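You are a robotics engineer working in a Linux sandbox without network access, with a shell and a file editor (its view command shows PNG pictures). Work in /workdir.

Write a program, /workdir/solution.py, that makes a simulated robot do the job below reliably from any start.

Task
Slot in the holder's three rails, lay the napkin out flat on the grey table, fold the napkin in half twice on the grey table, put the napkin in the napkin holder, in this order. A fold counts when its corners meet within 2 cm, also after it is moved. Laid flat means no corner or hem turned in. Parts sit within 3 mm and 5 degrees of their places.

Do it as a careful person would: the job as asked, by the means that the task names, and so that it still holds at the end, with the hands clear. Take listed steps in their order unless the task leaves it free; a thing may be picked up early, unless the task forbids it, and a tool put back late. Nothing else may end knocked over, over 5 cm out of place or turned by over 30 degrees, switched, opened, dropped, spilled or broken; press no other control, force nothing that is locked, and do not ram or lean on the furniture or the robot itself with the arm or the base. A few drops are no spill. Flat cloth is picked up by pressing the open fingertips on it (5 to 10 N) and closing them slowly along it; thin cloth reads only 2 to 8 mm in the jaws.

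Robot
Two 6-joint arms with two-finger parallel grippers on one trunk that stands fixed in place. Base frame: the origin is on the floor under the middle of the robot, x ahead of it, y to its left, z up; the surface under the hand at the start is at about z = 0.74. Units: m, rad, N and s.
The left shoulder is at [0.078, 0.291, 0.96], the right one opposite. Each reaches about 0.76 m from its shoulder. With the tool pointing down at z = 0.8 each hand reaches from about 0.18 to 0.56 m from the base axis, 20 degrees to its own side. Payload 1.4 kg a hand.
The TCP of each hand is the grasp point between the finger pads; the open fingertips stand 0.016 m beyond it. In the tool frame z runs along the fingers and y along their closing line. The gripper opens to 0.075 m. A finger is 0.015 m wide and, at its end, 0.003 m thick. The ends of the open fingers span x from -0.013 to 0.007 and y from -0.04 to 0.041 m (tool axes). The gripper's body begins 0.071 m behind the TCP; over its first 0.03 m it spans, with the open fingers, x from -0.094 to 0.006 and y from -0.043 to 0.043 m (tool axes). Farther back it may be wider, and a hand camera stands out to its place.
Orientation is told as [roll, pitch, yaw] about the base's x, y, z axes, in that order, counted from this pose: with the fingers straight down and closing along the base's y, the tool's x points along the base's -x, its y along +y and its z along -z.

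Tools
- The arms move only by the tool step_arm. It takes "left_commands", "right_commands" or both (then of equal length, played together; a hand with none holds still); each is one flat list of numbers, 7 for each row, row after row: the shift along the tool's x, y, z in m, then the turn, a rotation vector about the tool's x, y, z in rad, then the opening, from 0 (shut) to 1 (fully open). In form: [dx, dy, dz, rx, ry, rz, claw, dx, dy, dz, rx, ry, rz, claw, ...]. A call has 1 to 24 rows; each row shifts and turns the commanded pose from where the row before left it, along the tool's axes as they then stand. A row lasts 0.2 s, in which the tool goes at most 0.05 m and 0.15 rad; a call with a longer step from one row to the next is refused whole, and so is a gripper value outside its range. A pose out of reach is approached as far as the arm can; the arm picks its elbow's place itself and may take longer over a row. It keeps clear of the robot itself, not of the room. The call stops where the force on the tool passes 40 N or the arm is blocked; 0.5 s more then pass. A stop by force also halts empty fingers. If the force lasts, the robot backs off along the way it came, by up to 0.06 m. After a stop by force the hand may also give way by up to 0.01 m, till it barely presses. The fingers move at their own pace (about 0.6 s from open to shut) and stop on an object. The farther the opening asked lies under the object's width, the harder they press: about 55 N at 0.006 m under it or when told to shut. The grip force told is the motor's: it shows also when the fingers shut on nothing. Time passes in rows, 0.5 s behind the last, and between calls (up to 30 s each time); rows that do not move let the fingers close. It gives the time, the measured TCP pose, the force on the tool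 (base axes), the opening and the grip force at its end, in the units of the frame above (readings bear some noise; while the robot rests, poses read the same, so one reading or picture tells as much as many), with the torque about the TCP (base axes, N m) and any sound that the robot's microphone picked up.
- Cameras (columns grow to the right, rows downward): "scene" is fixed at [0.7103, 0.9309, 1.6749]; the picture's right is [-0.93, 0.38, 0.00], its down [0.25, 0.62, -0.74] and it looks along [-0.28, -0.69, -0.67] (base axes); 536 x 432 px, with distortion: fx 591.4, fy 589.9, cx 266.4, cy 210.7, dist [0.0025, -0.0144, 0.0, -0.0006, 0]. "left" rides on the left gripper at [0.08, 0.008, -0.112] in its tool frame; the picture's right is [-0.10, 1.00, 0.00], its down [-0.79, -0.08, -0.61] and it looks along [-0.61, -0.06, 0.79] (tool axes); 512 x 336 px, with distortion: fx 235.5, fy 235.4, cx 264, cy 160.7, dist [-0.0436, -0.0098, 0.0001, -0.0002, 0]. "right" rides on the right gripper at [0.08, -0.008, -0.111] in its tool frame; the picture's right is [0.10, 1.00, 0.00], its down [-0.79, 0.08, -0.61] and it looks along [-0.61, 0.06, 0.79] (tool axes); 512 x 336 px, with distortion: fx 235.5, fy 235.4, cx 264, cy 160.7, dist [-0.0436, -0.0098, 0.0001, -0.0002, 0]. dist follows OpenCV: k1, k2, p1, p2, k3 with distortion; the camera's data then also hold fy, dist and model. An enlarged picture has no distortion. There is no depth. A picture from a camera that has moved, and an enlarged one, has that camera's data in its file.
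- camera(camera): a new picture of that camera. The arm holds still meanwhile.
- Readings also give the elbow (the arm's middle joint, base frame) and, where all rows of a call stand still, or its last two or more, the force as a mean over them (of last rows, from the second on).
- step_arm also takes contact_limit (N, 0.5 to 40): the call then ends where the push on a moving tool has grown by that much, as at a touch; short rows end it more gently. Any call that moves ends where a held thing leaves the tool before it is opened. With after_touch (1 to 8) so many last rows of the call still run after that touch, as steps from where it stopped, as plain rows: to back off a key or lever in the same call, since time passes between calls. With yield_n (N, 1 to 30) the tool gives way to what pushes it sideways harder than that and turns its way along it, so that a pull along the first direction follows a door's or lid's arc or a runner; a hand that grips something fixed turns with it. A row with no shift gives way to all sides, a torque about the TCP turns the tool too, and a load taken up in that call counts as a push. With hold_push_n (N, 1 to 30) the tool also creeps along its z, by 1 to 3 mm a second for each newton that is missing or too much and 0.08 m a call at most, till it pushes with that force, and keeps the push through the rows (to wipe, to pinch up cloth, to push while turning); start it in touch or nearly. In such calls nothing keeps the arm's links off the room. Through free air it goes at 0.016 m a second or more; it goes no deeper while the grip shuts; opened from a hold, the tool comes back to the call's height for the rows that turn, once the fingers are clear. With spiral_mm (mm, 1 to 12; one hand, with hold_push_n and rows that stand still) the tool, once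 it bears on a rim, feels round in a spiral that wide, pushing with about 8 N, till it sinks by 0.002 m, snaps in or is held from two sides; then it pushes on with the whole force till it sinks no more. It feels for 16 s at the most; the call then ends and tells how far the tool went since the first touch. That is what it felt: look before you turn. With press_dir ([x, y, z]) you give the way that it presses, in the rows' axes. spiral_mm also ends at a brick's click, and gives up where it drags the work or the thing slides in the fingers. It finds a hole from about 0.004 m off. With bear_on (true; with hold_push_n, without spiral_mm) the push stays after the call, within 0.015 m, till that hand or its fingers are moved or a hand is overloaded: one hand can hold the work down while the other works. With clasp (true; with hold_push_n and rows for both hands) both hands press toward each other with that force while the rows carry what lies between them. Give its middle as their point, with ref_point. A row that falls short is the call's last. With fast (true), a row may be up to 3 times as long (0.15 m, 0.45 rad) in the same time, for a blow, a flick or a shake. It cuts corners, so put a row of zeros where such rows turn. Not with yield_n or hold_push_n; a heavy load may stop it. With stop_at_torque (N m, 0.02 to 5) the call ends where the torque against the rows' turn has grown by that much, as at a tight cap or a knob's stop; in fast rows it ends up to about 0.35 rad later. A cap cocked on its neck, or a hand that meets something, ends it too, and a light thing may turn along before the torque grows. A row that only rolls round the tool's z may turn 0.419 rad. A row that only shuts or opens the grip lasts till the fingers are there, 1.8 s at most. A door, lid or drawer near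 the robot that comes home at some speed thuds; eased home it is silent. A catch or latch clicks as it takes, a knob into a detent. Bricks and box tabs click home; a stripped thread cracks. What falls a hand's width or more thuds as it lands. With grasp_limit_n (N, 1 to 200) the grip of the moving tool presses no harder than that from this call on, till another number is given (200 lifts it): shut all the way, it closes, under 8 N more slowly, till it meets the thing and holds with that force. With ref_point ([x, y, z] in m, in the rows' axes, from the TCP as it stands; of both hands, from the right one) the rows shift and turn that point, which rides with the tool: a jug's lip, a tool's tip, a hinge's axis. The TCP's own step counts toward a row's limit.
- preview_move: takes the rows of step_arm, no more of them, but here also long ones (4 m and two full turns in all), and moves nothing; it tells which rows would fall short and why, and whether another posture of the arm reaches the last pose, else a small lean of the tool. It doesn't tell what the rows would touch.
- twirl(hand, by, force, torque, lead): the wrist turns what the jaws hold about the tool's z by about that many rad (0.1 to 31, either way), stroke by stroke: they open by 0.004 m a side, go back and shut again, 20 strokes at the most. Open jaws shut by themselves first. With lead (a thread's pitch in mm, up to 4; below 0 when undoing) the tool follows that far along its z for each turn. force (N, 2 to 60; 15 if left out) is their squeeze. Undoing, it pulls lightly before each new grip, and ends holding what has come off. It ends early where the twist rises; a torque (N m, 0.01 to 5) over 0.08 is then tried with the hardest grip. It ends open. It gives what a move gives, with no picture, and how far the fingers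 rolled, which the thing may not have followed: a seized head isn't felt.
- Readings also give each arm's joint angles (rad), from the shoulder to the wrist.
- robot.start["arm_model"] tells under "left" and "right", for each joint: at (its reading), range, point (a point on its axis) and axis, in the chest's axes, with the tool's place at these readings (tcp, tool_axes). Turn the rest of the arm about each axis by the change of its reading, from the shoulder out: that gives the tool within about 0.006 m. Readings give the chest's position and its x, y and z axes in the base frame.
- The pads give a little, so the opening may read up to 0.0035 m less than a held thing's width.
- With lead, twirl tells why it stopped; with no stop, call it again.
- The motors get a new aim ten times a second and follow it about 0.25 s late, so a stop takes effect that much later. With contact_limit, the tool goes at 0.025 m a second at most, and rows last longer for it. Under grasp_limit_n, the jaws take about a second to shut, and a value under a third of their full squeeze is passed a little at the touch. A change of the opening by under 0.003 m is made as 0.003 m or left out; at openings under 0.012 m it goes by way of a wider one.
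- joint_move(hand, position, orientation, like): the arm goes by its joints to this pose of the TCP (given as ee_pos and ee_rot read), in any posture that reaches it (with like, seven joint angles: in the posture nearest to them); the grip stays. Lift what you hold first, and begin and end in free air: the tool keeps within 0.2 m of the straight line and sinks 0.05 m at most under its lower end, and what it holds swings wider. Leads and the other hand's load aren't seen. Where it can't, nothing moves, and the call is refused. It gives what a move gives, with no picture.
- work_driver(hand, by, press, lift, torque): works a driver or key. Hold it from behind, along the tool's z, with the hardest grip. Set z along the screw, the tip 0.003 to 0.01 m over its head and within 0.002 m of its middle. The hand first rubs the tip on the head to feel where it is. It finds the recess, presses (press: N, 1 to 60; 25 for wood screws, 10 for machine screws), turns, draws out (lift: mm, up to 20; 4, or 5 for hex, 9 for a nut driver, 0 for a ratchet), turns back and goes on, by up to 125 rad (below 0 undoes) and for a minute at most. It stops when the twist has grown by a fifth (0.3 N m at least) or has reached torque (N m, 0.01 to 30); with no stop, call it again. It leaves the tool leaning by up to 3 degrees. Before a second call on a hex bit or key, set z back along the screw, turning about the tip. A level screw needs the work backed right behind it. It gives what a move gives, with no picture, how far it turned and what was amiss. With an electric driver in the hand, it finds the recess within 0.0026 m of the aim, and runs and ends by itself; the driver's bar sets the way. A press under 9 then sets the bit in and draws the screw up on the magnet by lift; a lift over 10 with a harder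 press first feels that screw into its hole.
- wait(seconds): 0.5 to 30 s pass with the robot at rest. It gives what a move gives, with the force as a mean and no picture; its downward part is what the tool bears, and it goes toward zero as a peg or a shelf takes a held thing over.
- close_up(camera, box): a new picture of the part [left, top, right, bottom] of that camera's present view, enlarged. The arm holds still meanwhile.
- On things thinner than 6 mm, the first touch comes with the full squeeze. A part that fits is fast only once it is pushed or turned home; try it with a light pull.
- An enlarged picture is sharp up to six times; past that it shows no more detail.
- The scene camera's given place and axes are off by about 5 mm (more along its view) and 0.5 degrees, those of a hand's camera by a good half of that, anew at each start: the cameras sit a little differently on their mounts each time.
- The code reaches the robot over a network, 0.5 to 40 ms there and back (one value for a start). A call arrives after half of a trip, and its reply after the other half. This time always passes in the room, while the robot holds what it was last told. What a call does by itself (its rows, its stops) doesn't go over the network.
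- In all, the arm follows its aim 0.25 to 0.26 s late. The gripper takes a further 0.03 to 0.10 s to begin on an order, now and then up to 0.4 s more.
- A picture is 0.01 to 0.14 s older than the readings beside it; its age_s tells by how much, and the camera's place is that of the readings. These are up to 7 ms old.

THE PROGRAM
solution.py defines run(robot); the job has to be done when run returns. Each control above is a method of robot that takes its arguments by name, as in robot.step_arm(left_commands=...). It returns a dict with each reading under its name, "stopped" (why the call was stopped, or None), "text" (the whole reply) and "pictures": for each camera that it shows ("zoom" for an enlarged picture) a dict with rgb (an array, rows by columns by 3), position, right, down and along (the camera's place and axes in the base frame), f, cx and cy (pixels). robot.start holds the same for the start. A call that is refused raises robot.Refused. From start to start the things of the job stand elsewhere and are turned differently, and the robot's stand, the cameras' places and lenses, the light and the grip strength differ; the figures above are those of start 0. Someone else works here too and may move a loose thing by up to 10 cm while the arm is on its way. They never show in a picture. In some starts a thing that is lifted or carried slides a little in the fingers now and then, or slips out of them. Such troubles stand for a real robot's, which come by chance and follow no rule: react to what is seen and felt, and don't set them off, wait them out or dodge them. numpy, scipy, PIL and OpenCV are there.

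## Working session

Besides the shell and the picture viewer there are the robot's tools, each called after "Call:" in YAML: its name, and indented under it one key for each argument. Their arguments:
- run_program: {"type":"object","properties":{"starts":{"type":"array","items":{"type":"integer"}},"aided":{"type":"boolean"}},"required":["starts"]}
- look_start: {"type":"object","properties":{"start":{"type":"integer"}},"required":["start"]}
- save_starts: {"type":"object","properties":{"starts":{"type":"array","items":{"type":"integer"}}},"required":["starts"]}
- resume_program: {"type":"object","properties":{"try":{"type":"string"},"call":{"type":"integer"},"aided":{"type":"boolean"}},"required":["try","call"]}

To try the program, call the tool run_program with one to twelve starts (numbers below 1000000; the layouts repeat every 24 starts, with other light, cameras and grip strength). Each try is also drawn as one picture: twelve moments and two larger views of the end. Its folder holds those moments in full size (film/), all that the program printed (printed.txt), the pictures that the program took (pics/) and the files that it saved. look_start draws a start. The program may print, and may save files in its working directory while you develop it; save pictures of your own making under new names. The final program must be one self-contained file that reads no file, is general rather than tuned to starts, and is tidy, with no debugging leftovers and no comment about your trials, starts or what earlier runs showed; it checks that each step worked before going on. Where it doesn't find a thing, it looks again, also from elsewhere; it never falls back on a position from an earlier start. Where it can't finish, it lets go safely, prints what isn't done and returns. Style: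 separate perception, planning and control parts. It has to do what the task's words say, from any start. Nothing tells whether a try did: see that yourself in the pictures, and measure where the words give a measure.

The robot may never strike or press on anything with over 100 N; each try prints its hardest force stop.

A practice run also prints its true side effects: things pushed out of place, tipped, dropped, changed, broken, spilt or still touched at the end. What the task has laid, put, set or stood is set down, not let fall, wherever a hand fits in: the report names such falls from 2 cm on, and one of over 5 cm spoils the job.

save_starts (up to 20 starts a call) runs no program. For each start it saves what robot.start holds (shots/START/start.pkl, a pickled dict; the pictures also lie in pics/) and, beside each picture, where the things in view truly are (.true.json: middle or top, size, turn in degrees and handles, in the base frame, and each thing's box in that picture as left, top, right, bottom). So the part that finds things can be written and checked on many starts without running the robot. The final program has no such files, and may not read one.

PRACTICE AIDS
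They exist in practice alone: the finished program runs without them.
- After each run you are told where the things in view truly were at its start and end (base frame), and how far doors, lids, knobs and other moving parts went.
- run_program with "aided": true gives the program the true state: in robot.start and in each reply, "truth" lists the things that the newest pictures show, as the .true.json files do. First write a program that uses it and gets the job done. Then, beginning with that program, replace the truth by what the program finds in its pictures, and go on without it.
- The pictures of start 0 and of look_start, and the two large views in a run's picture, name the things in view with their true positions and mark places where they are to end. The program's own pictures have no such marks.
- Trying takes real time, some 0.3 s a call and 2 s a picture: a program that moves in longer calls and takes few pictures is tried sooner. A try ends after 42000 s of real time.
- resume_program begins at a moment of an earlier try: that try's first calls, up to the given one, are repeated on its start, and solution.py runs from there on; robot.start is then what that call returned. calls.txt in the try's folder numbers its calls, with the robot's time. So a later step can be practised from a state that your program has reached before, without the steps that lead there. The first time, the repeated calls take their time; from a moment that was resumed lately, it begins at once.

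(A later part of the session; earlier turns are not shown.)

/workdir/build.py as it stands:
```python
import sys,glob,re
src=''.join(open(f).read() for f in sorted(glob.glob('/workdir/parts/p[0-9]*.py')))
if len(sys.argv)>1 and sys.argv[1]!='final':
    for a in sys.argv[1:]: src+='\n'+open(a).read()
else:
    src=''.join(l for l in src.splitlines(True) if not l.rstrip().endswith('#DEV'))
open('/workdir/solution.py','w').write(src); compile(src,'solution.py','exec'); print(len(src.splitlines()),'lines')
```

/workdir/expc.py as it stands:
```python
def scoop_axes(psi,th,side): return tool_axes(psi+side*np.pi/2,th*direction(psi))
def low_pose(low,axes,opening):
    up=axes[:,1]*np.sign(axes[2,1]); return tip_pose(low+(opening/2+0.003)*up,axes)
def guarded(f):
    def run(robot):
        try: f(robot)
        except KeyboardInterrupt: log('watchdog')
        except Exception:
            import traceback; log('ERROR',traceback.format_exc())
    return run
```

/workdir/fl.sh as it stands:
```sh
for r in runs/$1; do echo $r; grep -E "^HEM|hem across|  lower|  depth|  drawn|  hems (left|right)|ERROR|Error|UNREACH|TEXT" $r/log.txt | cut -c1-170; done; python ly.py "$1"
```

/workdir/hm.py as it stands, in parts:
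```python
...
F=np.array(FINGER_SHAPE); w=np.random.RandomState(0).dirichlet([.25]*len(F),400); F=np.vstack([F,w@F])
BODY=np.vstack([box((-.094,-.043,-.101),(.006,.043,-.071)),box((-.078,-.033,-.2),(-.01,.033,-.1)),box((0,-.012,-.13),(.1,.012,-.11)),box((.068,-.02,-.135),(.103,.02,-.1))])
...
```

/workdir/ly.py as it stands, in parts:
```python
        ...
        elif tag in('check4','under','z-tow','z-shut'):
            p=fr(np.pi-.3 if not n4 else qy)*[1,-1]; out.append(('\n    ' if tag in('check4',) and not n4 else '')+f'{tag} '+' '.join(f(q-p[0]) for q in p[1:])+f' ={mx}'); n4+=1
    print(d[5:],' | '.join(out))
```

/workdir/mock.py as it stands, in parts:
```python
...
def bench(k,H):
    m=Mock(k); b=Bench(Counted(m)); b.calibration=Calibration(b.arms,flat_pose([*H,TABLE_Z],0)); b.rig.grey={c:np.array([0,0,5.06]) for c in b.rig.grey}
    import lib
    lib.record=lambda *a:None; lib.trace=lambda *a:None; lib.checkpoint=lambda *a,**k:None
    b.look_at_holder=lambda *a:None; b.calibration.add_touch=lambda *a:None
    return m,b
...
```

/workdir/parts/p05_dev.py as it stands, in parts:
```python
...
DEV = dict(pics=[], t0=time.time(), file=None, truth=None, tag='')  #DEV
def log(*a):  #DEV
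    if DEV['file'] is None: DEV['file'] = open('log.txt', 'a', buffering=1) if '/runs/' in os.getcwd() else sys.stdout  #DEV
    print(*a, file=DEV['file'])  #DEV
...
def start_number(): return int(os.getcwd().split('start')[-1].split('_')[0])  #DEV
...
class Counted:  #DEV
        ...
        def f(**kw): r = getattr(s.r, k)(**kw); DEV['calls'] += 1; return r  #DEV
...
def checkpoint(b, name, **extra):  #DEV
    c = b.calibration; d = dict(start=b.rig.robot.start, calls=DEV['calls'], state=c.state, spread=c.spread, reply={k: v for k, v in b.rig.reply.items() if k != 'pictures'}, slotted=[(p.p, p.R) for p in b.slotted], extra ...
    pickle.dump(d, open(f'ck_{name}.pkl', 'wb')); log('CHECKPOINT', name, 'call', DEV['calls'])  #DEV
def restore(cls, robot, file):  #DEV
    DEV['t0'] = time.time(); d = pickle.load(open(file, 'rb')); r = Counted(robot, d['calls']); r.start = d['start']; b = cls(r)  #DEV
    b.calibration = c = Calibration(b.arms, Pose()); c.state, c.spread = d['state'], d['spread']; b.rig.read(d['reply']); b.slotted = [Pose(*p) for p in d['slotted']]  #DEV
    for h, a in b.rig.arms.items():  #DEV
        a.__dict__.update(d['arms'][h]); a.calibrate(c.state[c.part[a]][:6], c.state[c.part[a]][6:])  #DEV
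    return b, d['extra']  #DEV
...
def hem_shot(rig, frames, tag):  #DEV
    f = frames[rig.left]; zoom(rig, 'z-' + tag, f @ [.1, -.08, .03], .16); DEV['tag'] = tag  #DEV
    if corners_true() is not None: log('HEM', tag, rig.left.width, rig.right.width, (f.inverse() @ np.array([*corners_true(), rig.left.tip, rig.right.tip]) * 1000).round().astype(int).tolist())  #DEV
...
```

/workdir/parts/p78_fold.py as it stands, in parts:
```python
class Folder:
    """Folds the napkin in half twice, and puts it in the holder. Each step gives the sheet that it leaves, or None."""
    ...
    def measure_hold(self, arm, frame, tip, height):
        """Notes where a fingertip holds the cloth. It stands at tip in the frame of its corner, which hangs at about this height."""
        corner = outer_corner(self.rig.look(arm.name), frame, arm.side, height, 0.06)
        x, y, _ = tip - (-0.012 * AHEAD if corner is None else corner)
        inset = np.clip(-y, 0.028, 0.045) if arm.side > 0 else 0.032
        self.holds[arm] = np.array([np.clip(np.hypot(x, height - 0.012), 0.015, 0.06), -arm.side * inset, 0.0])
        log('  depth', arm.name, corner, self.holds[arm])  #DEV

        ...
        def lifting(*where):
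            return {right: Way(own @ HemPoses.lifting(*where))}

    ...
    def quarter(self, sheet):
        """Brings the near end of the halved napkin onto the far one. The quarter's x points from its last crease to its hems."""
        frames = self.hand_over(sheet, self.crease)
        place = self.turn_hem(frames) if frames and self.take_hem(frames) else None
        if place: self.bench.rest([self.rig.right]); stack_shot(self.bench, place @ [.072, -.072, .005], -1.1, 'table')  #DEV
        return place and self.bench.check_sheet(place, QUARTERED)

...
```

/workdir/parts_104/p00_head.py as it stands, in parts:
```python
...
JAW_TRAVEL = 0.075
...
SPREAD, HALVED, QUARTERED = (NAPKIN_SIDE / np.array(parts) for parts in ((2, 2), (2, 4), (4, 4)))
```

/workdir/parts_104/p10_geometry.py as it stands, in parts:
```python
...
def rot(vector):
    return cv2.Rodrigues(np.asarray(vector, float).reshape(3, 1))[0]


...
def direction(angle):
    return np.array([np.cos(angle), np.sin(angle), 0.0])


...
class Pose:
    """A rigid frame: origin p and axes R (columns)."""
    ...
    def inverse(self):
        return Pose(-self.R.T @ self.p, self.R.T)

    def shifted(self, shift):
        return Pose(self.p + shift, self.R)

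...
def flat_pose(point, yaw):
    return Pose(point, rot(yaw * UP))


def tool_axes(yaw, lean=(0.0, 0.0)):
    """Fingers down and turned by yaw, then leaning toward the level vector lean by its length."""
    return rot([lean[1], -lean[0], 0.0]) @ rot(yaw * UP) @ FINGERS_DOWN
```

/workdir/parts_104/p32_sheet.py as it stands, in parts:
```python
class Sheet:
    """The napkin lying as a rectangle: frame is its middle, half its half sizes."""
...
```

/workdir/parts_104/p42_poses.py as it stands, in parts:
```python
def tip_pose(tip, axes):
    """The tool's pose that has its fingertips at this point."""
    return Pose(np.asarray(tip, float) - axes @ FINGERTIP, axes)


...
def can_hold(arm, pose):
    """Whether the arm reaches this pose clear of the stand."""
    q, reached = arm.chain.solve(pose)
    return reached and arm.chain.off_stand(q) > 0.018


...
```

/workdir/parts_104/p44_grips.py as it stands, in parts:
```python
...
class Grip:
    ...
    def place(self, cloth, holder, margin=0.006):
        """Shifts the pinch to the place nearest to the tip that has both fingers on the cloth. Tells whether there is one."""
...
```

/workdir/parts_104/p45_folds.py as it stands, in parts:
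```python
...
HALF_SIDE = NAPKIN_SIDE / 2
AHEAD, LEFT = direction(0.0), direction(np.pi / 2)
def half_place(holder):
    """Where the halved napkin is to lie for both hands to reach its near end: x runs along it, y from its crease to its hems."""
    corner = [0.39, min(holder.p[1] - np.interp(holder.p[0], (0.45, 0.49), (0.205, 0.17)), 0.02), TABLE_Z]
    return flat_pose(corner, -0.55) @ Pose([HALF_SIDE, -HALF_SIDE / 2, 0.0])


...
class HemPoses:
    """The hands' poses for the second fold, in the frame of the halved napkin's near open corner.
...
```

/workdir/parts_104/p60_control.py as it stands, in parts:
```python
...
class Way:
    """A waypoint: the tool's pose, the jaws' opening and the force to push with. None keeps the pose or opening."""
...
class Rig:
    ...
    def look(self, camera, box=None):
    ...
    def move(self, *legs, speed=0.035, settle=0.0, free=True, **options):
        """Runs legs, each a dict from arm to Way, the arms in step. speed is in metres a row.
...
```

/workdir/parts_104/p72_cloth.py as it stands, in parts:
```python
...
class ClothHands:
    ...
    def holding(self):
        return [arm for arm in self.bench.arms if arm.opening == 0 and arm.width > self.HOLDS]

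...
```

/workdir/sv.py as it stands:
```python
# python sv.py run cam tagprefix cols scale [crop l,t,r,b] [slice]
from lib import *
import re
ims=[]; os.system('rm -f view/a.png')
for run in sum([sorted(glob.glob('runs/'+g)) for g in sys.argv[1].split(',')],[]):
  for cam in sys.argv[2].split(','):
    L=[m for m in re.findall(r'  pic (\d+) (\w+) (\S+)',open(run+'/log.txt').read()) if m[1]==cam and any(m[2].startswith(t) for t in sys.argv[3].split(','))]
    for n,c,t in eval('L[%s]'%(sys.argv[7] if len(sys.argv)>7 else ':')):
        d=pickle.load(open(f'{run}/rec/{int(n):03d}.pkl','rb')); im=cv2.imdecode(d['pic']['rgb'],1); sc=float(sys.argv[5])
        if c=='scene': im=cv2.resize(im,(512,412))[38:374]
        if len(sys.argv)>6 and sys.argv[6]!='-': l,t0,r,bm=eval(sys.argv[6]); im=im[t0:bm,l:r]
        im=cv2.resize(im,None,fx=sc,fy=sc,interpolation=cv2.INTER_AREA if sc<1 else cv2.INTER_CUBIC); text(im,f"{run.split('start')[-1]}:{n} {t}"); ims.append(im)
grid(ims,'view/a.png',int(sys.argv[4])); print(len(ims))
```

View /workdir/view/a.png

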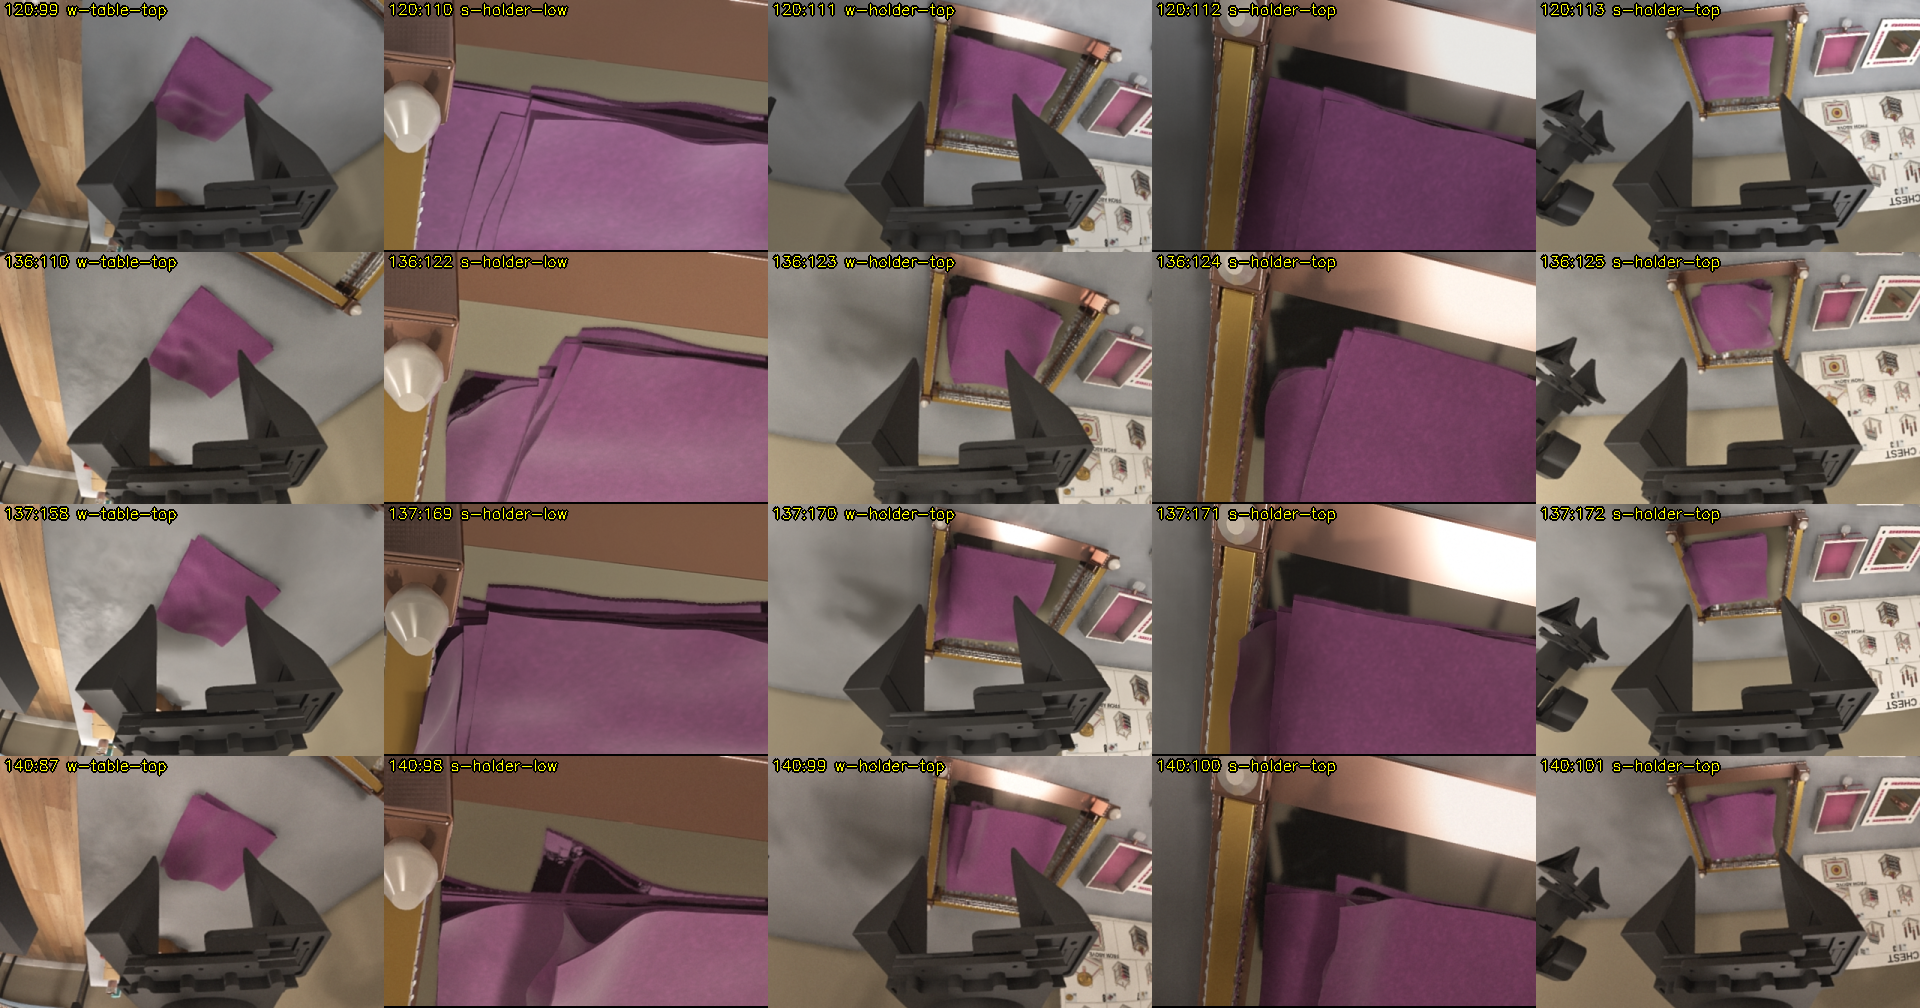

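```bash
cd /workdir
sed -i 's/p=fr(np.pi-.3 if not n4 else qy)\*\[1,-1\];/p=(fr(np.pi-.3 if not n4 else qy)*[1,-1])[[1,0,3,2]];/' ly.py
for s in 120 127 133 137 140; do echo $s; grep -E "^HEM (ready|at|aside|leg0.0)|  depth|hem across" runs/104_start$s/log.txt | head -7 | cut -c1-150; done; ls runs/104_start*/ck_{flat,half,quarter}* | sed 's/runs.104_start//;s/.pkl//;s/.ck_/:/' | tr '\n' ' '; cat parts/p40*| sed -n 60,110p
```

```text
120
  depth right [-0.0096  0.0065  0.    ] [0.044 0.032 0.   ]
HEM ready 0.0734 0.0021 [[-20, -14, 2], [-19, -14, 5], [317, -10, 8], [315, -11, 6], [-36, -63, 59], [43, -105, 93]]
  hem across [0.024 0.07 ]
HEM at 0.0734 0.0021 [[-12, -1, 27], [-10, -5, 33], [312, -9, 8], [310, -10, 6], [31, -54, 40], [35, -137, 26]]
  depth left [-0.0127 -0.001   0.    ] [ 0.0319 -0.044   0.    ]
HEM aside 0.0021 0.0021 [[-11, -4, 34], [-10, -10, 40], [312, -9, 8], [310, -10, 6], [14, -45, 12], [36, -136, 26]]
HEM leg0.0 0.0021 0.0021 [[-118, -4, 358], [-114, -9, 360], [-105, -7, 23], [-102, -14, 26], [-109, -45, 328], [-108, -125, 315]]
127
  depth right [-0.0227 -0.0154  0.    ] [0.057 0.032 0.   ]
HEM ready 0.0728 0.0018 [[-5, -51, 1], [310, -1, 1], [314, -9, 1], [-5, -50, 1], [-22, -62, 58], [52, -107, 91]]
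  hem across [-0.012  0.07 ]
HEM at 0.0728 0.0018 [[-4, -8, 15], [307, 0, 1], [312, -8, 1], [-7, -56, 1], [30, -52, 36], [48, -136, 25]]
  depth left [-0.008   0.0015  0.    ] [ 0.0278 -0.045   0.    ]
HEM aside 0.0018 0.0018 [[11, -3, 13], [307, 0, 1], [312, -8, 1], [-7, -57, 1], [15, -44, 12], [49, -136, 25]]
HEM leg0.0 0.0018 0.0018 [[-127, -7, 335], [-94, -37, 31], [-68, -116, 6], [-123, -143, 179], [-109, -43, 330], [-106, -124, 301]]
133
  depth right [-0.0213  0.001   0.    ] [0.0557 0.032  0.    ]
HEM ready 0.0728 0.002 [[-15, -37, 2], [311, -15, 2], [318, -20, 1], [-9, -38, 1], [-25, -73, 60], [52, -116, 93]]
  hem across [0.   0.07]
HEM at 0.0728 0.002 [[-14, -2, 34], [308, -14, 2], [315, -18, 1], [-15, -18, 1], [31, -54, 40], [46, -144, 26]]
  depth left [-0.0074 -0.0017  0.    ] [ 0.0273 -0.0433  0.    ]
HEM aside 0.0016 0.002 [[-18, -2, 33], [308, -14, 2], [315, -18, 1], [-16, -17, 1], [13, -46, 10], [46, -144, 26]]
HEM leg0.0 0.0016 0.002 [[-122, -5, 358], [-101, -21, 22], [-74, -117, 1], [-95, -162, 170], [-108, -43, 332], [-104, -125, 303]]
137
  depth right [-0.0135  0.0196  0.    ] [0.0478 0.032  0.    ]
HEM ready 0.0729 0.0019 [[-13, -46, 1], [303, 0, 3], [303, -3, 1], [-13, -47, 1], [-22, -59, 59], [49, -103, 91]]
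  hem across [-0.007  0.07 ]
HEM at 0.0729 0.0019 [[-13, -11, 15], [300, 2, 3], [301, -2, 1], [-4, -62, 1], [31, -53, 38], [45, -132, 25]]
  depth left [-0.0046 -0.0036  0.    ] [ 0.0249 -0.0414  0.    ]
HEM aside 0.0019 0.0019 [[0, -15, 11], [300, 2, 3], [301, -2, 1], [-4, -62, 1], [15, -48, 15], [45, -131, 25]]
HEM leg0.0 0.0019 0.0019 [[-132, -9, 338], [-89, -14, 36], [-90, -102, 2], [-167, -136, 200], [-111, -43, 334], [-110, -127, 311]]
140
  depth right [-0.014   0.0066  0.    ] [0.0484 0.032  0.    ]
HEM ready 0.0727 0.0019 [[-23, -24, 1], [306, -4, 9], [309, -6, 1], [-20, -25, 1], [-33, -64, 60], [41, -107, 92]]
  hem across [-0.002  0.07 ]
HEM at 0.0727 0.0018 [[-22, -3, 33], [304, -4, 9], [305, -5, 1], [-6, -3, 6], [30, -53, 38], [35, -137, 25]]
  depth left [-0.0184 -0.0129  0.    ] [ 0.0371 -0.0321  0.    ]
HEM aside 0.0023 0.0018 [[-23, -5, 36], [304, -4, 9], [305, -5, 1], [-7, -5, 9], [13, -46, 11], [35, -137, 24]]
HEM leg0.0 0.0023 0.0018 [[-124, 2, 354], [-99, -21, 20], [-119, -31, 18], [-125, 1, 321], [-110, -34, 321], [-108, -127, 308]]
120:flat_245 120:half_282 120:quarter_334 126:flat_1094 126:flat_1392 126:flat_317 126:flat_534 126:flat_787 126:half_1131 126:half_351 126:half_575 126:half_829 126:quarter_1187 126:quarter_412 126:quarter_627 126:quarter_882 127:flat_221 127:half_259 127:quarter_315 133:flat_220 133:flat_933 133:half_258 133:half_977 133:quarter_1030 133:quarter_313 135:flat_1290 135:flat_233 135:flat_506 135:half_1330 135:half_291 135:half_564 135:quarter_1384 135:quarter_349 135:quarter_620 136:flat_301 136:half_341 136:quarter_398 137:flat_206 137:flat_474 137:half_244 137:half_512 137:quarter_300 137:quarter_570 140:flat_204 140:half_241 140:quarter_298         return np.vstack([np.c_[links, np.full(len(links), 0.038)], np.c_[tool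 @ self.HAND[:, :3], self.HAND[:, 3]]])

    def off_stand(self, q):
        """How far the hand keeps from the robot's stand, its shelf and its mast, and from its own upper arm."""
        balls = self.body(q)
        return min(off_box(balls[9:], Pose([0.0, 0.0, STAND_Z]), (STAND_FRONT, 1.0, STAND_HALF)),
                   off_box(balls[9:], Pose(), (0.035, 0.035, 2.0)), balls_apart(balls[:5], balls[14:]) - 0.008)

    def offset_by(self, offsets):
        """This chain for joints that truly stand so much beyond their readings."""
        other = copy.copy(self)
        other.zero = self.zero - offsets
        return other

    def solve(self, pose, q=None):
        """The joint angles for a pose, and whether they reach it. If not, the fingertips' place comes before the axes."""
        watch()  #DEV
        tip = pose @ FINGERTIP
        if q is None:
            side, out = self.axes[0, 2], heading(pose @ [-0.044, 0, -0.166] - self.base)
            roll = wrap(heading(pose.R[:, 1]) - np.pi / 2 - out)
            q = np.array([side * out, 0.5, 1.6, 0.8, np.pi / 2, -side * roll])
        q = np.clip(q, self.low, self.high)
        aim = pose.R
        for count in range(34):
            tool, slopes = self.jacobian(q, FINGERTIP)
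            aim = tool.R if count == 28 else aim
            error = np.r_[tip - tool @ FINGERTIP, rotvec(aim @ tool.R.T)]
            if norm(error) < 1e-4:
                break
            weights = np.r_[[1.0] * 3, [0.1 if count < 4 else 0.03] * 3]
            slopes, pull, free = slopes * weights[:, None], error * weights, np.ones(6, bool)
            for _ in range(3):
                step = np.linalg.solve((slopes * free).T @ (slopes * free) + 5e-5 * np.eye(6), (slopes * free).T @ pull)
                stuck = (q <= self.low) & (step < 0) | (q >= self.high) & (step > 0)
                if not stuck.any():
                    break
                free &= ~stuck
            room = np.where(step > 0, self.high - q, q - self.low) + 1e-4
            step *= min(1.0, (np.minimum(room + (room < 2e-4), 0.4) / np.maximum(np.abs(step), 1e-9)).min())
            q = np.clip(q + step * (0.5 if 10 < count < 28 else 1.0), self.low, self.high)
        return q, norm(error[:3]) < 1e-3 and norm(rotvec(pose.R @ tool.R.T)) < 4e-3

    def nearest(self, pose):
        """The reachable pose that is nearest to this one."""
        return self.forward(self.solve(pose)[0])

    def reaches(self, pose):
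        return self.solve(pose)[1]
```

```bash
cd /workdir && cat hm.py t46.py | head -70; grep -n "real=" runs/104_start120/log.txt | awk 'NR%60==0' | cut -c1-40 | tr '\n' ' '; grep -n CHECKPOINT runs/104_start120/log.txt
```

```text
from lib import *
from scipy.spatial import cKDTree
exec(open('expc.py').read())
st=pickle.load(open(glob.glob('shots/*/start.pkl')[0],'rb'))
L,R=[Arm(h,st) for h in HANDS]
def box(lo,hi,n=.008): return np.stack(np.meshgrid(*[np.linspace(a,b,max(2,int((b-a)/n)+1)) for a,b in zip(lo,hi)]),-1).reshape(-1,3)
F=np.array(FINGER_SHAPE); w=np.random.RandomState(0).dirichlet([.25]*len(F),400); F=np.vstack([F,w@F])
BODY=np.vstack([box((-.094,-.043,-.101),(.006,.043,-.071)),box((-.078,-.033,-.2),(-.01,.033,-.1)),box((0,-.012,-.13),(.1,.012,-.11)),box((.068,-.02,-.135),(.103,.02,-.1))])
def cloud(p,op): return p@np.vstack([BODY,F+[0,op/2,0],(F+[0,op/2,0])*[1,-1,1]])
def gap(p,op,q,oq): return cKDTree(cloud(p,op)).query(cloud(q,oq))[0].min()
from hm import *
from scipy.optimize import differential_evolution as DE
al=-.6; u=direction(al); v=direction(al+np.pi/2); A=np.array([.3793,.0177,.74]); M=np.c_[u,v,UP]
pin=A-.133*v+.027*u; H=flat_pose([.54,.205,.74],0)
s=direction(al+np.pi/2-.4); p=carry_pose(pin,heading(s)+np.pi/2,0); op=.075
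def Lpose(low,rel,th,ro):
    a0=scoop_axes(al-rel,th,-1); ax=rot(-ro*a0[:,2])@a0; sg=np.sign(a0[2,1])
    return tip_pose(low+(op/2+.002)*sg*ax[:,1],ax),sg
Rp=tip_pose(pin+.075*UP+.005*v,rot(.8*u)@p.R)
for k in (-.035,0,.027):
    q=Lpose(A-.078*v+k*u+.004*UP,.55,.95,0)[0]; print('070',gap(q,op,Rp,0),cKDTree(q@BODY).query(Rp@BODY)[0].min(),clearance({L:q,R:Rp}))
def prof(h,a):
    w=a*np.arccosh(1+h/a); s=np.linspace(0,w,40); P=np.c_[s,a*(np.cosh((w-s)/a)-1)]
    return np.vstack([P,np.c_[w+np.linspace(0,.03,5),np.zeros(5)]])
FF=F[::3]; BB=BODY[::5]
def ev(x,show=False):
    rel,th,ro,dv,lz,h,t,t2,yw=x; along=max(0,h-.06)
    T=pin+along*v; Rp=tip_pose(T+h*UP,rot(yw*UP)@rot(t2*v)@rot(t*u)@p.R)
    Lp,sg=Lpose(T+.005*u+dv*v+lz*UP,rel,th,ro); out=[]
    for pts,sign,a in (((FF+[0,op/2,0])*[1,-sg,1],-1,.015),(np.vstack([(FF+[0,op/2,0])*[1,sg,1],BB]),1,.026)):
        P=prof(h,a); q=(Lp@pts-T)@M; q[:,0]+=.035
        d=np.linalg.norm(q[:,None,1:]-P[None],axis=-1).min(1); below=(q[:,1]<0)&(q[:,2]<h)|(q[:,2]<np.interp(q[:,1],P[:,0],P[:,1]))
        d=np.where(below,-d,d)*sign
        out.append(np.where(q[:,0]>0,d,np.hypot(np.maximum(d,0),q[:,0])).min())
    cl=Lp@np.vstack([BB,FF+[0,op/2,0],(FF+[0,op/2,0])*[1,-1,1]]); K=cKDTree(Rp@np.vstack([BB,FF,FF*[1,-1,1]]))
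    g=min(K.query(cl-k*u)[0].min() for k in (0,.035,.07)); z=(Lp@BB)[:,2].min()-.74; zr=(Rp@BB)[:,2].min()-.74
    ok=[can_hold(L,Lp),can_hold(L,Lp.shifted(-.07*u)),can_hold(R,Rp)]
    if show: print(np.round(x,3),'cloth',np.round(out,4),'gap %.3f z %.3f %.3f'%(g,z,zr),ok,'ball %.3f'%clearance({L:Lp,R:Rp}),off_holder(L,L.chain.solve(Lp)[0],H))
    return -min(min(out),g-.015,z-.002,zr)+.002*ro+.02*(3-sum(ok))+.003*(abs(t2)+abs(yw))
for hmax in (.06,.08,.1):
    r=DE(ev,[(0,1.1),(.6,1.15),(0,1.57),(-.03,.04),(.008,.03),(.03,hmax),(.5,1.3),(-.4,.4),(-.5,.5)],maxiter=30,popsize=7,seed=0,polish=False); ev(r.x,True)
150:    t=119.2 real=114 l n=11 tip=[470 268:    t=213.8 real=266 l n=5 tip=[288. 363:    t=277.6 real=400 l n=14 tip=[289 472:    t=359.7 real=546 l n=9 tip=[320. 581:    t=461.0 real=749 r n=4 tip=[ 491 709:    t=570.7 real=939 l n=6 tip=[408. 216:CHECKPOINT rails call 133
226:CHECKPOINT round_138 call 138
286:CHECKPOINT round_164 call 164
373:CHECKPOINT round_202 call 202
424:CHECKPOINT round_223 call 223
467:CHECKPOINT flat_245 call 245
534:CHECKPOINT half_282 call 282
631:CHECKPOINT quarter_334 call 334
```

```bash
cd /workdir && cat > t70.py <<'E'
from hm import *
frames=[flat_pose([.39,y,.74],-.55) for y in (.02,-.065)]
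FF=F[::3]; BB=BODY[::5]
def cl(p,op): return p@np.vstack([BB,FF+[0,op/2,0],(FF+[0,op/2,0])*[1,-1,1]])
def centre_pose(c,way,roll,lean): return tip_pose(c,tool_axes(way-np.pi/2+roll,lean*direction(way)))
for h in (.12,.14,.16):
  for along in (.03,.06):
    for room in (0,.5,1):
      Rp=HemPoses.lifting(h,along,room); okR=all(can_hold(R,f@Rp) for f in frames); K=cKDTree(cl(Rp,0)); row=[]
      for lean in (1.04,1.2,1.35):
        for roll in (1.0,1.3,1.57):
          ps=[centre_pose([x,-.137+along+.012,h-.082],-.1,roll,lean) for x in (-.06,-.02,.03)]
          g=min(K.query(cl(p,.075))[0].min() for p in ps); z=cl(ps[0],.075)[:,2].min()
          ok=sum(can_hold(L,f@p) for f in frames for p in ps)
          row.append(f'{ok}/{g*1000:3.0f}/{z*1000:3.0f}')
      print(h,along,room,okR,' '.join(row))
E
timeout 500 python t70.py
```

```text
0.12 0.03 0 True 4/ 34/ 10 4/ 35/  4 4/ 31/  5 2/ 47/-13 4/ 51/-20 4/ 47/-19 0/ 56/-34 0/ 64/-41 0/ 63/-40
0.12 0.03 0.5 True 4/ 38/ 10 4/ 40/  4 4/ 37/  5 2/ 48/-13 4/ 53/-20 4/ 54/-19 0/ 58/-34 0/ 67/-41 0/ 66/-40
0.12 0.03 1 True 4/ 40/ 10 4/ 43/  4 4/ 43/  5 2/ 50/-13 4/ 56/-20 4/ 55/-19 0/ 60/-34 0/ 68/-41 0/ 68/-40
0.12 0.06 0 True 4/ 34/ 10 4/ 35/  4 4/ 31/  5 3/ 47/-13 4/ 51/-20 4/ 47/-19 0/ 56/-34 0/ 64/-41 1/ 63/-40
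0.12 0.06 0.5 True 4/ 38/ 10 4/ 40/  4 4/ 37/  5 3/ 48/-13 4/ 53/-20 4/ 54/-19 0/ 58/-34 0/ 67/-41 1/ 66/-40
0.12 0.06 1 True 4/ 40/ 10 4/ 43/  4 4/ 43/  5 3/ 50/-13 4/ 56/-20 4/ 55/-19 0/ 60/-34 0/ 68/-41 1/ 68/-40
0.14 0.03 0 True 4/ 34/ 30 4/ 35/ 24 2/ 31/ 25 4/ 47/  7 4/ 51/ -0 4/ 47/  1 0/ 56/-14 1/ 64/-21 2/ 63/-20
0.14 0.03 0.5 True 4/ 38/ 30 4/ 40/ 24 2/ 37/ 25 4/ 48/  7 4/ 53/ -0 4/ 54/  1 0/ 58/-14 1/ 67/-21 2/ 66/-20
0.14 0.03 1 True 4/ 40/ 30 4/ 43/ 24 2/ 43/ 25 4/ 50/  7 4/ 56/ -0 4/ 55/  1 0/ 60/-14 1/ 68/-21 2/ 68/-20
0.14 0.06 0 True 6/ 34/ 30 4/ 35/ 24 4/ 31/ 25 4/ 47/  7 4/ 51/ -0 4/ 47/  1 1/ 56/-14 2/ 64/-21 2/ 63/-20
0.14 0.06 0.5 True 6/ 38/ 30 4/ 40/ 24 4/ 37/ 25 4/ 48/  7 4/ 53/ -0 4/ 54/  1 1/ 58/-14 2/ 67/-21 2/ 66/-20
0.14 0.06 1 True 6/ 40/ 30 4/ 43/ 24 4/ 43/ 25 4/ 50/  7 4/ 56/ -0 4/ 55/  1 1/ 60/-14 2/ 68/-21 2/ 68/-20
0.16 0.03 0 True 4/ 34/ 50 4/ 35/ 44 2/ 31/ 45 4/ 47/ 27 4/ 51/ 20 2/ 47/ 21 2/ 56/  6 4/ 64/ -1 4/ 63/ -0
0.16 0.03 0.5 True 4/ 38/ 50 4/ 40/ 44 2/ 37/ 45 4/ 48/ 27 4/ 53/ 20 2/ 54/ 21 2/ 58/  6 4/ 67/ -1 4/ 66/ -0
0.16 0.03 1 True 4/ 40/ 50 4/ 43/ 44 2/ 43/ 45 4/ 50/ 27 4/ 56/ 20 2/ 55/ 21 2/ 60/  6 4/ 68/ -1 4/ 68/ -0
0.16 0.06 0 True 6/ 34/ 50 4/ 35/ 44 4/ 31/ 45 6/ 47/ 27 4/ 51/ 20 4/ 47/ 21 3/ 56/  6 3/ 64/ -1 3/ 63/ -0
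0.16 0.06 0.5 True 6/ 38/ 50 4/ 40/ 44 4/ 37/ 45 6/ 48/ 27 4/ 53/ 20 4/ 54/ 21 3/ 58/  6 3/ 67/ -1 3/ 66/ -0
0.16 0.06 1 True 6/ 40/ 50 4/ 43/ 44 4/ 43/ 45 6/ 50/ 27 4/ 56/ 20 4/ 55/ 21 3/ 60/  6 3/ 68/ -1 3/ 68/ -0
```

```bash
cd /workdir && cat >> expc.py <<'E'
import glob
def from_half(robot,run='104',which=0):
    f=sorted(glob.glob(f'/workdir/runs/{run}_start{start_number()}/ck_half_*.pkl'),key=lambda s:int(s.split('_')[-1][:-4]))[which]
    b,extra=restore(Bench,robot,f); DEV['limit']=700; DEV['judge']=lambda *a:True
    F=Folder(b); place=half_place(b.holder); c=F.crease=object.__new__(CreasePoses); left=b.rig.left
    c.end=place@flat_pose([0.0,-HALF_SIDE/2,0.0],np.pi/2)
    hs=[(c.end@Pose([c.BITE-.003,0,.012],rot([0,-t,0]))).inverse()@left.goal for t in np.arange(-4,12)*.1]
    c.holds={left:min(hs,key=lambda h:abs(h.R[2,1]))}
    return b,F,Sheet(place,HALVED)
E
cat > exp.py <<'E'
def take_hem(self, frames):
    rig, (left, right), grip = self.rig, self.bench.arms, HemPoses.GRIP
    own = frames[right]
    def lifting(height, along, ahead, room): return {right: Way(own @ HemPoses.lifting(height, along, room).shifted(ahead*AHEAD))}
    def straddle(tip, way, roll, opening, lean=1.15): return {left: Way(own @ tip_pose(tip, tool_axes(way-np.pi/2+roll, lean*direction(way))), opening)}
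    def tracing(frame, tip, part, opening=JAW_TRAVEL): return {left: Way(frame @ HemPoses.tracing(tip, part, opening), opening)}
    def shots(tag): hem_shot(rig, frames, tag); rig.look('left'); rig.look('right')
    x0=(own.inverse()@frames[left].p)[0]; log('left frame', own.inverse()@frames[left].p)
    rig.move(straddle([-.02,-.03,.1],-.3,.8,JAW_TRAVEL,1.04), lifting(.06,.005,.0,.5), lifting(.11,.025,.015,.7), lifting(.155,.05,.035,.7),
             straddle([x0-.02,-.075,.073],-.1,1.4,JAW_TRAVEL), speed=.02, settle=.004)
    shots('ready')
    rig.move(straddle([x0+.035+.03,-.08,.073],-.1,1.4,JAW_TRAVEL), speed=.015, free=False)
    shots('in')
    rig.move(straddle([x0+.035+.03,-.08,.073],-.1,1.4,0.0), {left: Way()}, speed=.009, free=False)
    shots('shut')
    rig.move(straddle([x0+.04,-.055,.07],-.1,.7,0.0,1.04)|lifting(.12,.015,.015,.7), straddle([x0+.02,-.052,.04],-.2,0,0.0,1.04)|lifting(.06,.004,0,.7),
             tracing(frames[left], grip+[0,-.005,.003], 1.0, 0.0)|lifting(.025,.004,0,.3), speed=.015, free=False)
    shots('down')
    rig.move(tracing(frames[left], grip+[0,-.005,0], 1.0, .04), speed=.009, free=False)
    shots('at')
    self.measure_hold(left, frames[left], grip+[0,-.005,0], 0.026)
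    rig.move(tracing(frames[left], grip + [0,-.005,.003], 1.0, 0.0), {left: Way()}, speed=0.009, free=False)
    shots('aside')
    return len(self.hands.holding()) == 2
Folder.take_hem=take_hem
@guarded
def run(robot):
    b,F,s=from_half(robot)
    s=F.quarter(s); checkpoint(b,'quarter',frame=s and (s.frame.p,s.frame.R))
E
python build.py expc.py exp.py
```

```text
2920 lines
```

Call:
resume_program:
  try: "104_start127"
  call: 259
  aided: true

```text
start 127: the program ran to its end; ended at 447 s after 70 calls; force stops 0; side effects: none; picture: runs/105_start127/film.png
truly, at the start (base frame, m): rhinestone rail middle [0.203, 0.166, 0.752], turned -91.0 degrees; rhinestone rail middle [0.236, 0.188, 0.752], turned -92.0 degrees; rhinestone rail middle [0.274, 0.16, 0.752], turned -93.0 degrees; napkin middle [0.356, -0.144, 0.757], its own corners [[0.411, -0.12, 0.741], [0.461, -0.184, 0.754], [0.333, -0.252, 0.746], [0.279, -0.039, 0.741]], 34% lying open; grey table top [0.495, -0.07, 0.74], turned -90.0 degrees; napkin holder top [0.44, 0.205, 0.748], turned -90.0 degrees; napkin holder middle [0.44, 0.205, 0.766], turned -90.0 degrees; little drawer middle [0.399, 0.415, 0.755], turned -90.0 degrees; little drawer middle [0.244, 0.455, 0.755], turned -90.0 degrees; chest top middle [0.405, 0.558, 0.755], turned -90.0 degrees; little drawer middle [0.244, 0.58, 0.755], turned -90.0 degrees
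truly, at the end (base frame, m): rhinestone rail middle [0.439, 0.091, 0.76], turned 0.0 degrees; rhinestone rail middle [0.438, 0.321, 0.76], turned 0.0 degrees; rhinestone rail middle [0.554, 0.205, 0.76], turned -90.0 degrees; napkin middle [0.475, -0.112, 0.744], its own corners [[0.392, -0.024, 0.745], [0.482, -0.025, 0.741], [0.452, -0.037, 0.741], [0.362, -0.021, 0.741]], 32% lying open; grey table top [0.495, -0.07, 0.74], turned -90.0 degrees; napkin holder top [0.439, 0.206, 0.748], turned -90.0 degrees; little drawer middle [0.244, 0.455, 0.755], turned -90.0 degrees; little drawer middle [0.399, 0.415, 0.755], turned -90.0 degrees; red tape gun middle [0.349, -0.576, 0.769], turned 10.0 degrees; little drawer middle [0.244, 0.58, 0.755], turned -90.0 degrees; chest top middle [0.405, 0.558, 0.755], turned -90.0 degrees; napkin holder middle [0.439, 0.206, 0.766], turned -90.0 degrees; chest leaflet middle [0.644, 0.58, 0.873], turned -90.0 degrees; brown carton left bottom flap middle [0.258, -0.765, 0.748], turned to 0.0 degrees (shut 90.0, open 0.0); brown carton left wall middle [0.345, -0.765, 0.748], turned to 2.0 degrees (shut 90.0, open 0.0); brown carton left top flap middle [0.432, -0.765, 0.748], turned to 0.0 degrees (shut 90.0, open 0.0)
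truly, parts that move: brown carton left bottom flap turns from 90 (shut) to 0 (open) degrees: 0 at the start, 0 to 0 on the way, 0 at the end; brown carton left wall turns from 90 (shut) to 0 (open) degrees: 2 at the start, 2 to 2 on the way, 2 at the end; brown carton left top flap turns from 90 (shut) to 0 (open) degrees: 0 at the start, 0 to 0 on the way, 0 at the end; brown carton front bottom flap turns from 90 (shut) to 0 (open) degrees: 0 at the start, 0 to 0 on the way, 0 at the end
```

```bash
cd /workdir && sh fl.sh '105*'; grep -E "left frame|GAPS" runs/105*/log.txt; python sv.py '105*' scene,left,right z-ready,z-in,z-shut,z-down,z-at,z-aside,ready,in,shut,down,at,aside 6 0.62
```

```text
runs/105_start127
HEM before 0.0018 0.0408 [[-17, -15, 7], [314, 8, 2], [320, 1, 1], [-15, -14, 1], [13, -143, 35], [80, -189, 68]]
  depth right [-0.0208 -0.0149  0.    ] [0.0551 0.032  0.    ]
HEM ready 0.0728 0.0018 [[47, -91, 48], [300, -1, 1], [305, -8, 1], [47, -116, 44], [-20, -75, 71], [90, -84, 156]]
HEM in 0.0728 0.0018 [[50, -88, 46], [300, -1, 1], [305, -8, 1], [46, -116, 44], [68, -79, 74], [90, -84, 156]]
HEM shut 0.0022 0.0018 [[56, -70, 44], [297, -1, 1], [301, -7, 1], [34, -81, 42], [67, -80, 71], [90, -84, 156]]
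HEM down 0.0022 0.0018 [[36, -25, 19], [288, 0, 1], [292, -7, 1], [20, -6, 18], [18, -51, 16], [42, -135, 25]]
HEM at 0.0404 0.0018 [[24, -27, 32], [288, 0, 1], [294, -7, 1], [-7, -23, 33], [29, -55, 31], [45, -134, 24]]
  depth left [0.0192 0.0033 0.    ] [ 0.015 -0.045  0.   ]
HEM aside 0.0022 0.0018 [[12, -23, 21], [288, 0, 1], [294, -7, 1], [-17, -26, 32], [16, -47, 11], [45, -134, 24]]
HEM leg0.0 0.0022 0.0018 [[-116, -18, 356], [-81, 14, 67], [-84, 6, 56], [-131, -21, 384], [-110, -45, 343], [-105, -125, 304]]
HEM leg0.08 0.0022 0.0018 [[110, -21, 143], [104, 6, 1], [76, -12, 1], [88, -25, 165], [115, -43, 129], [143, -128, 103]]
  lower {'left': None, 'right': None}
HEM leg0.045 0.0022 0.0018 [[53, -21, 78], [104, 6, 1], [76, -12, 1], [26, -25, 92], [58, -44, 66], [95, -127, 60]]
  lower {'left': None, 'right': None}
HEM leg0.0 0.0022 0.0018 [[5, -21, 22], [86, 10, 1], [60, -9, 1], [-23, -24, 33], [10, -44, 11], [46, -126, 12]]
HEM land 0.0022 0.0018 [[5, -23, 25], [84, 11, 1], [57, -9, 1], [-23, -27, 36], [11, -46, 17], [50, -125, 14]]
HEM left 0.039 0.039 [[-3, -16, 5], [83, 9, 1], [58, -11, 1], [-33, -22, 1], [-19, 28, 88], [45, -212, 89]]
105_start127 
left frame [-0.0174  0.0001  0.    ]
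GAPS4 xy gaps [ 30.  32.  61.  90.  91. 120.]
19
```

View /workdir/view/a.png

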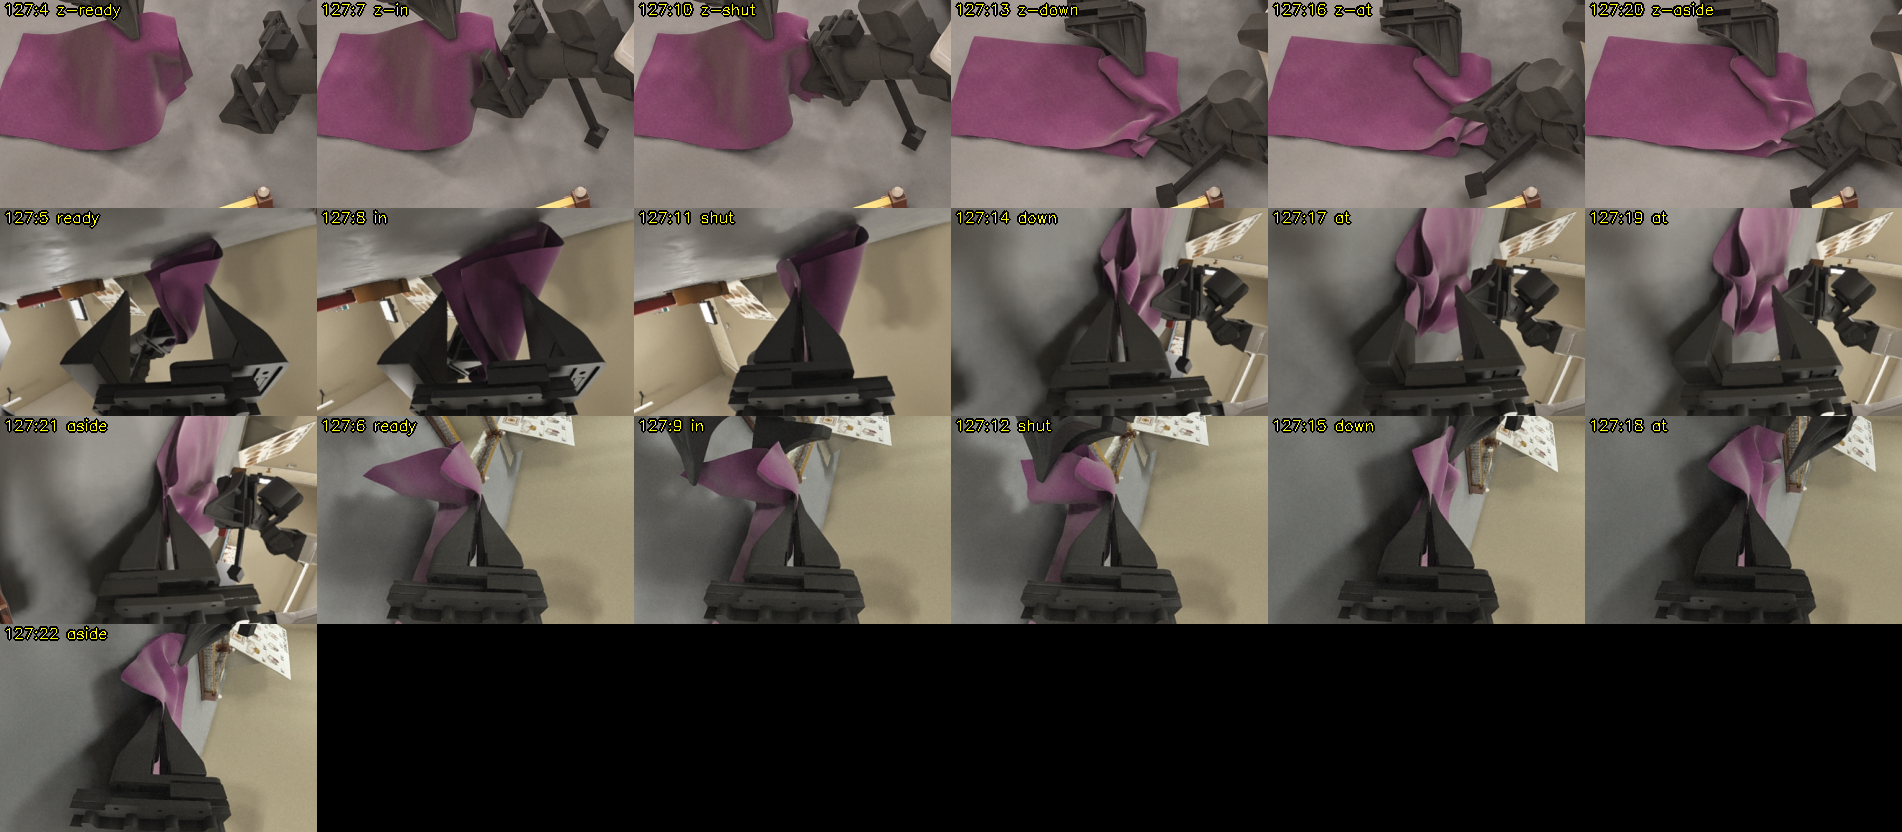

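```bash
cd /workdir; python sv.py '104_start127,104_start133,104_start137' scene z-before,z-ready,z-at,z-aside 4 0.95 - :4
```

```text
12
```

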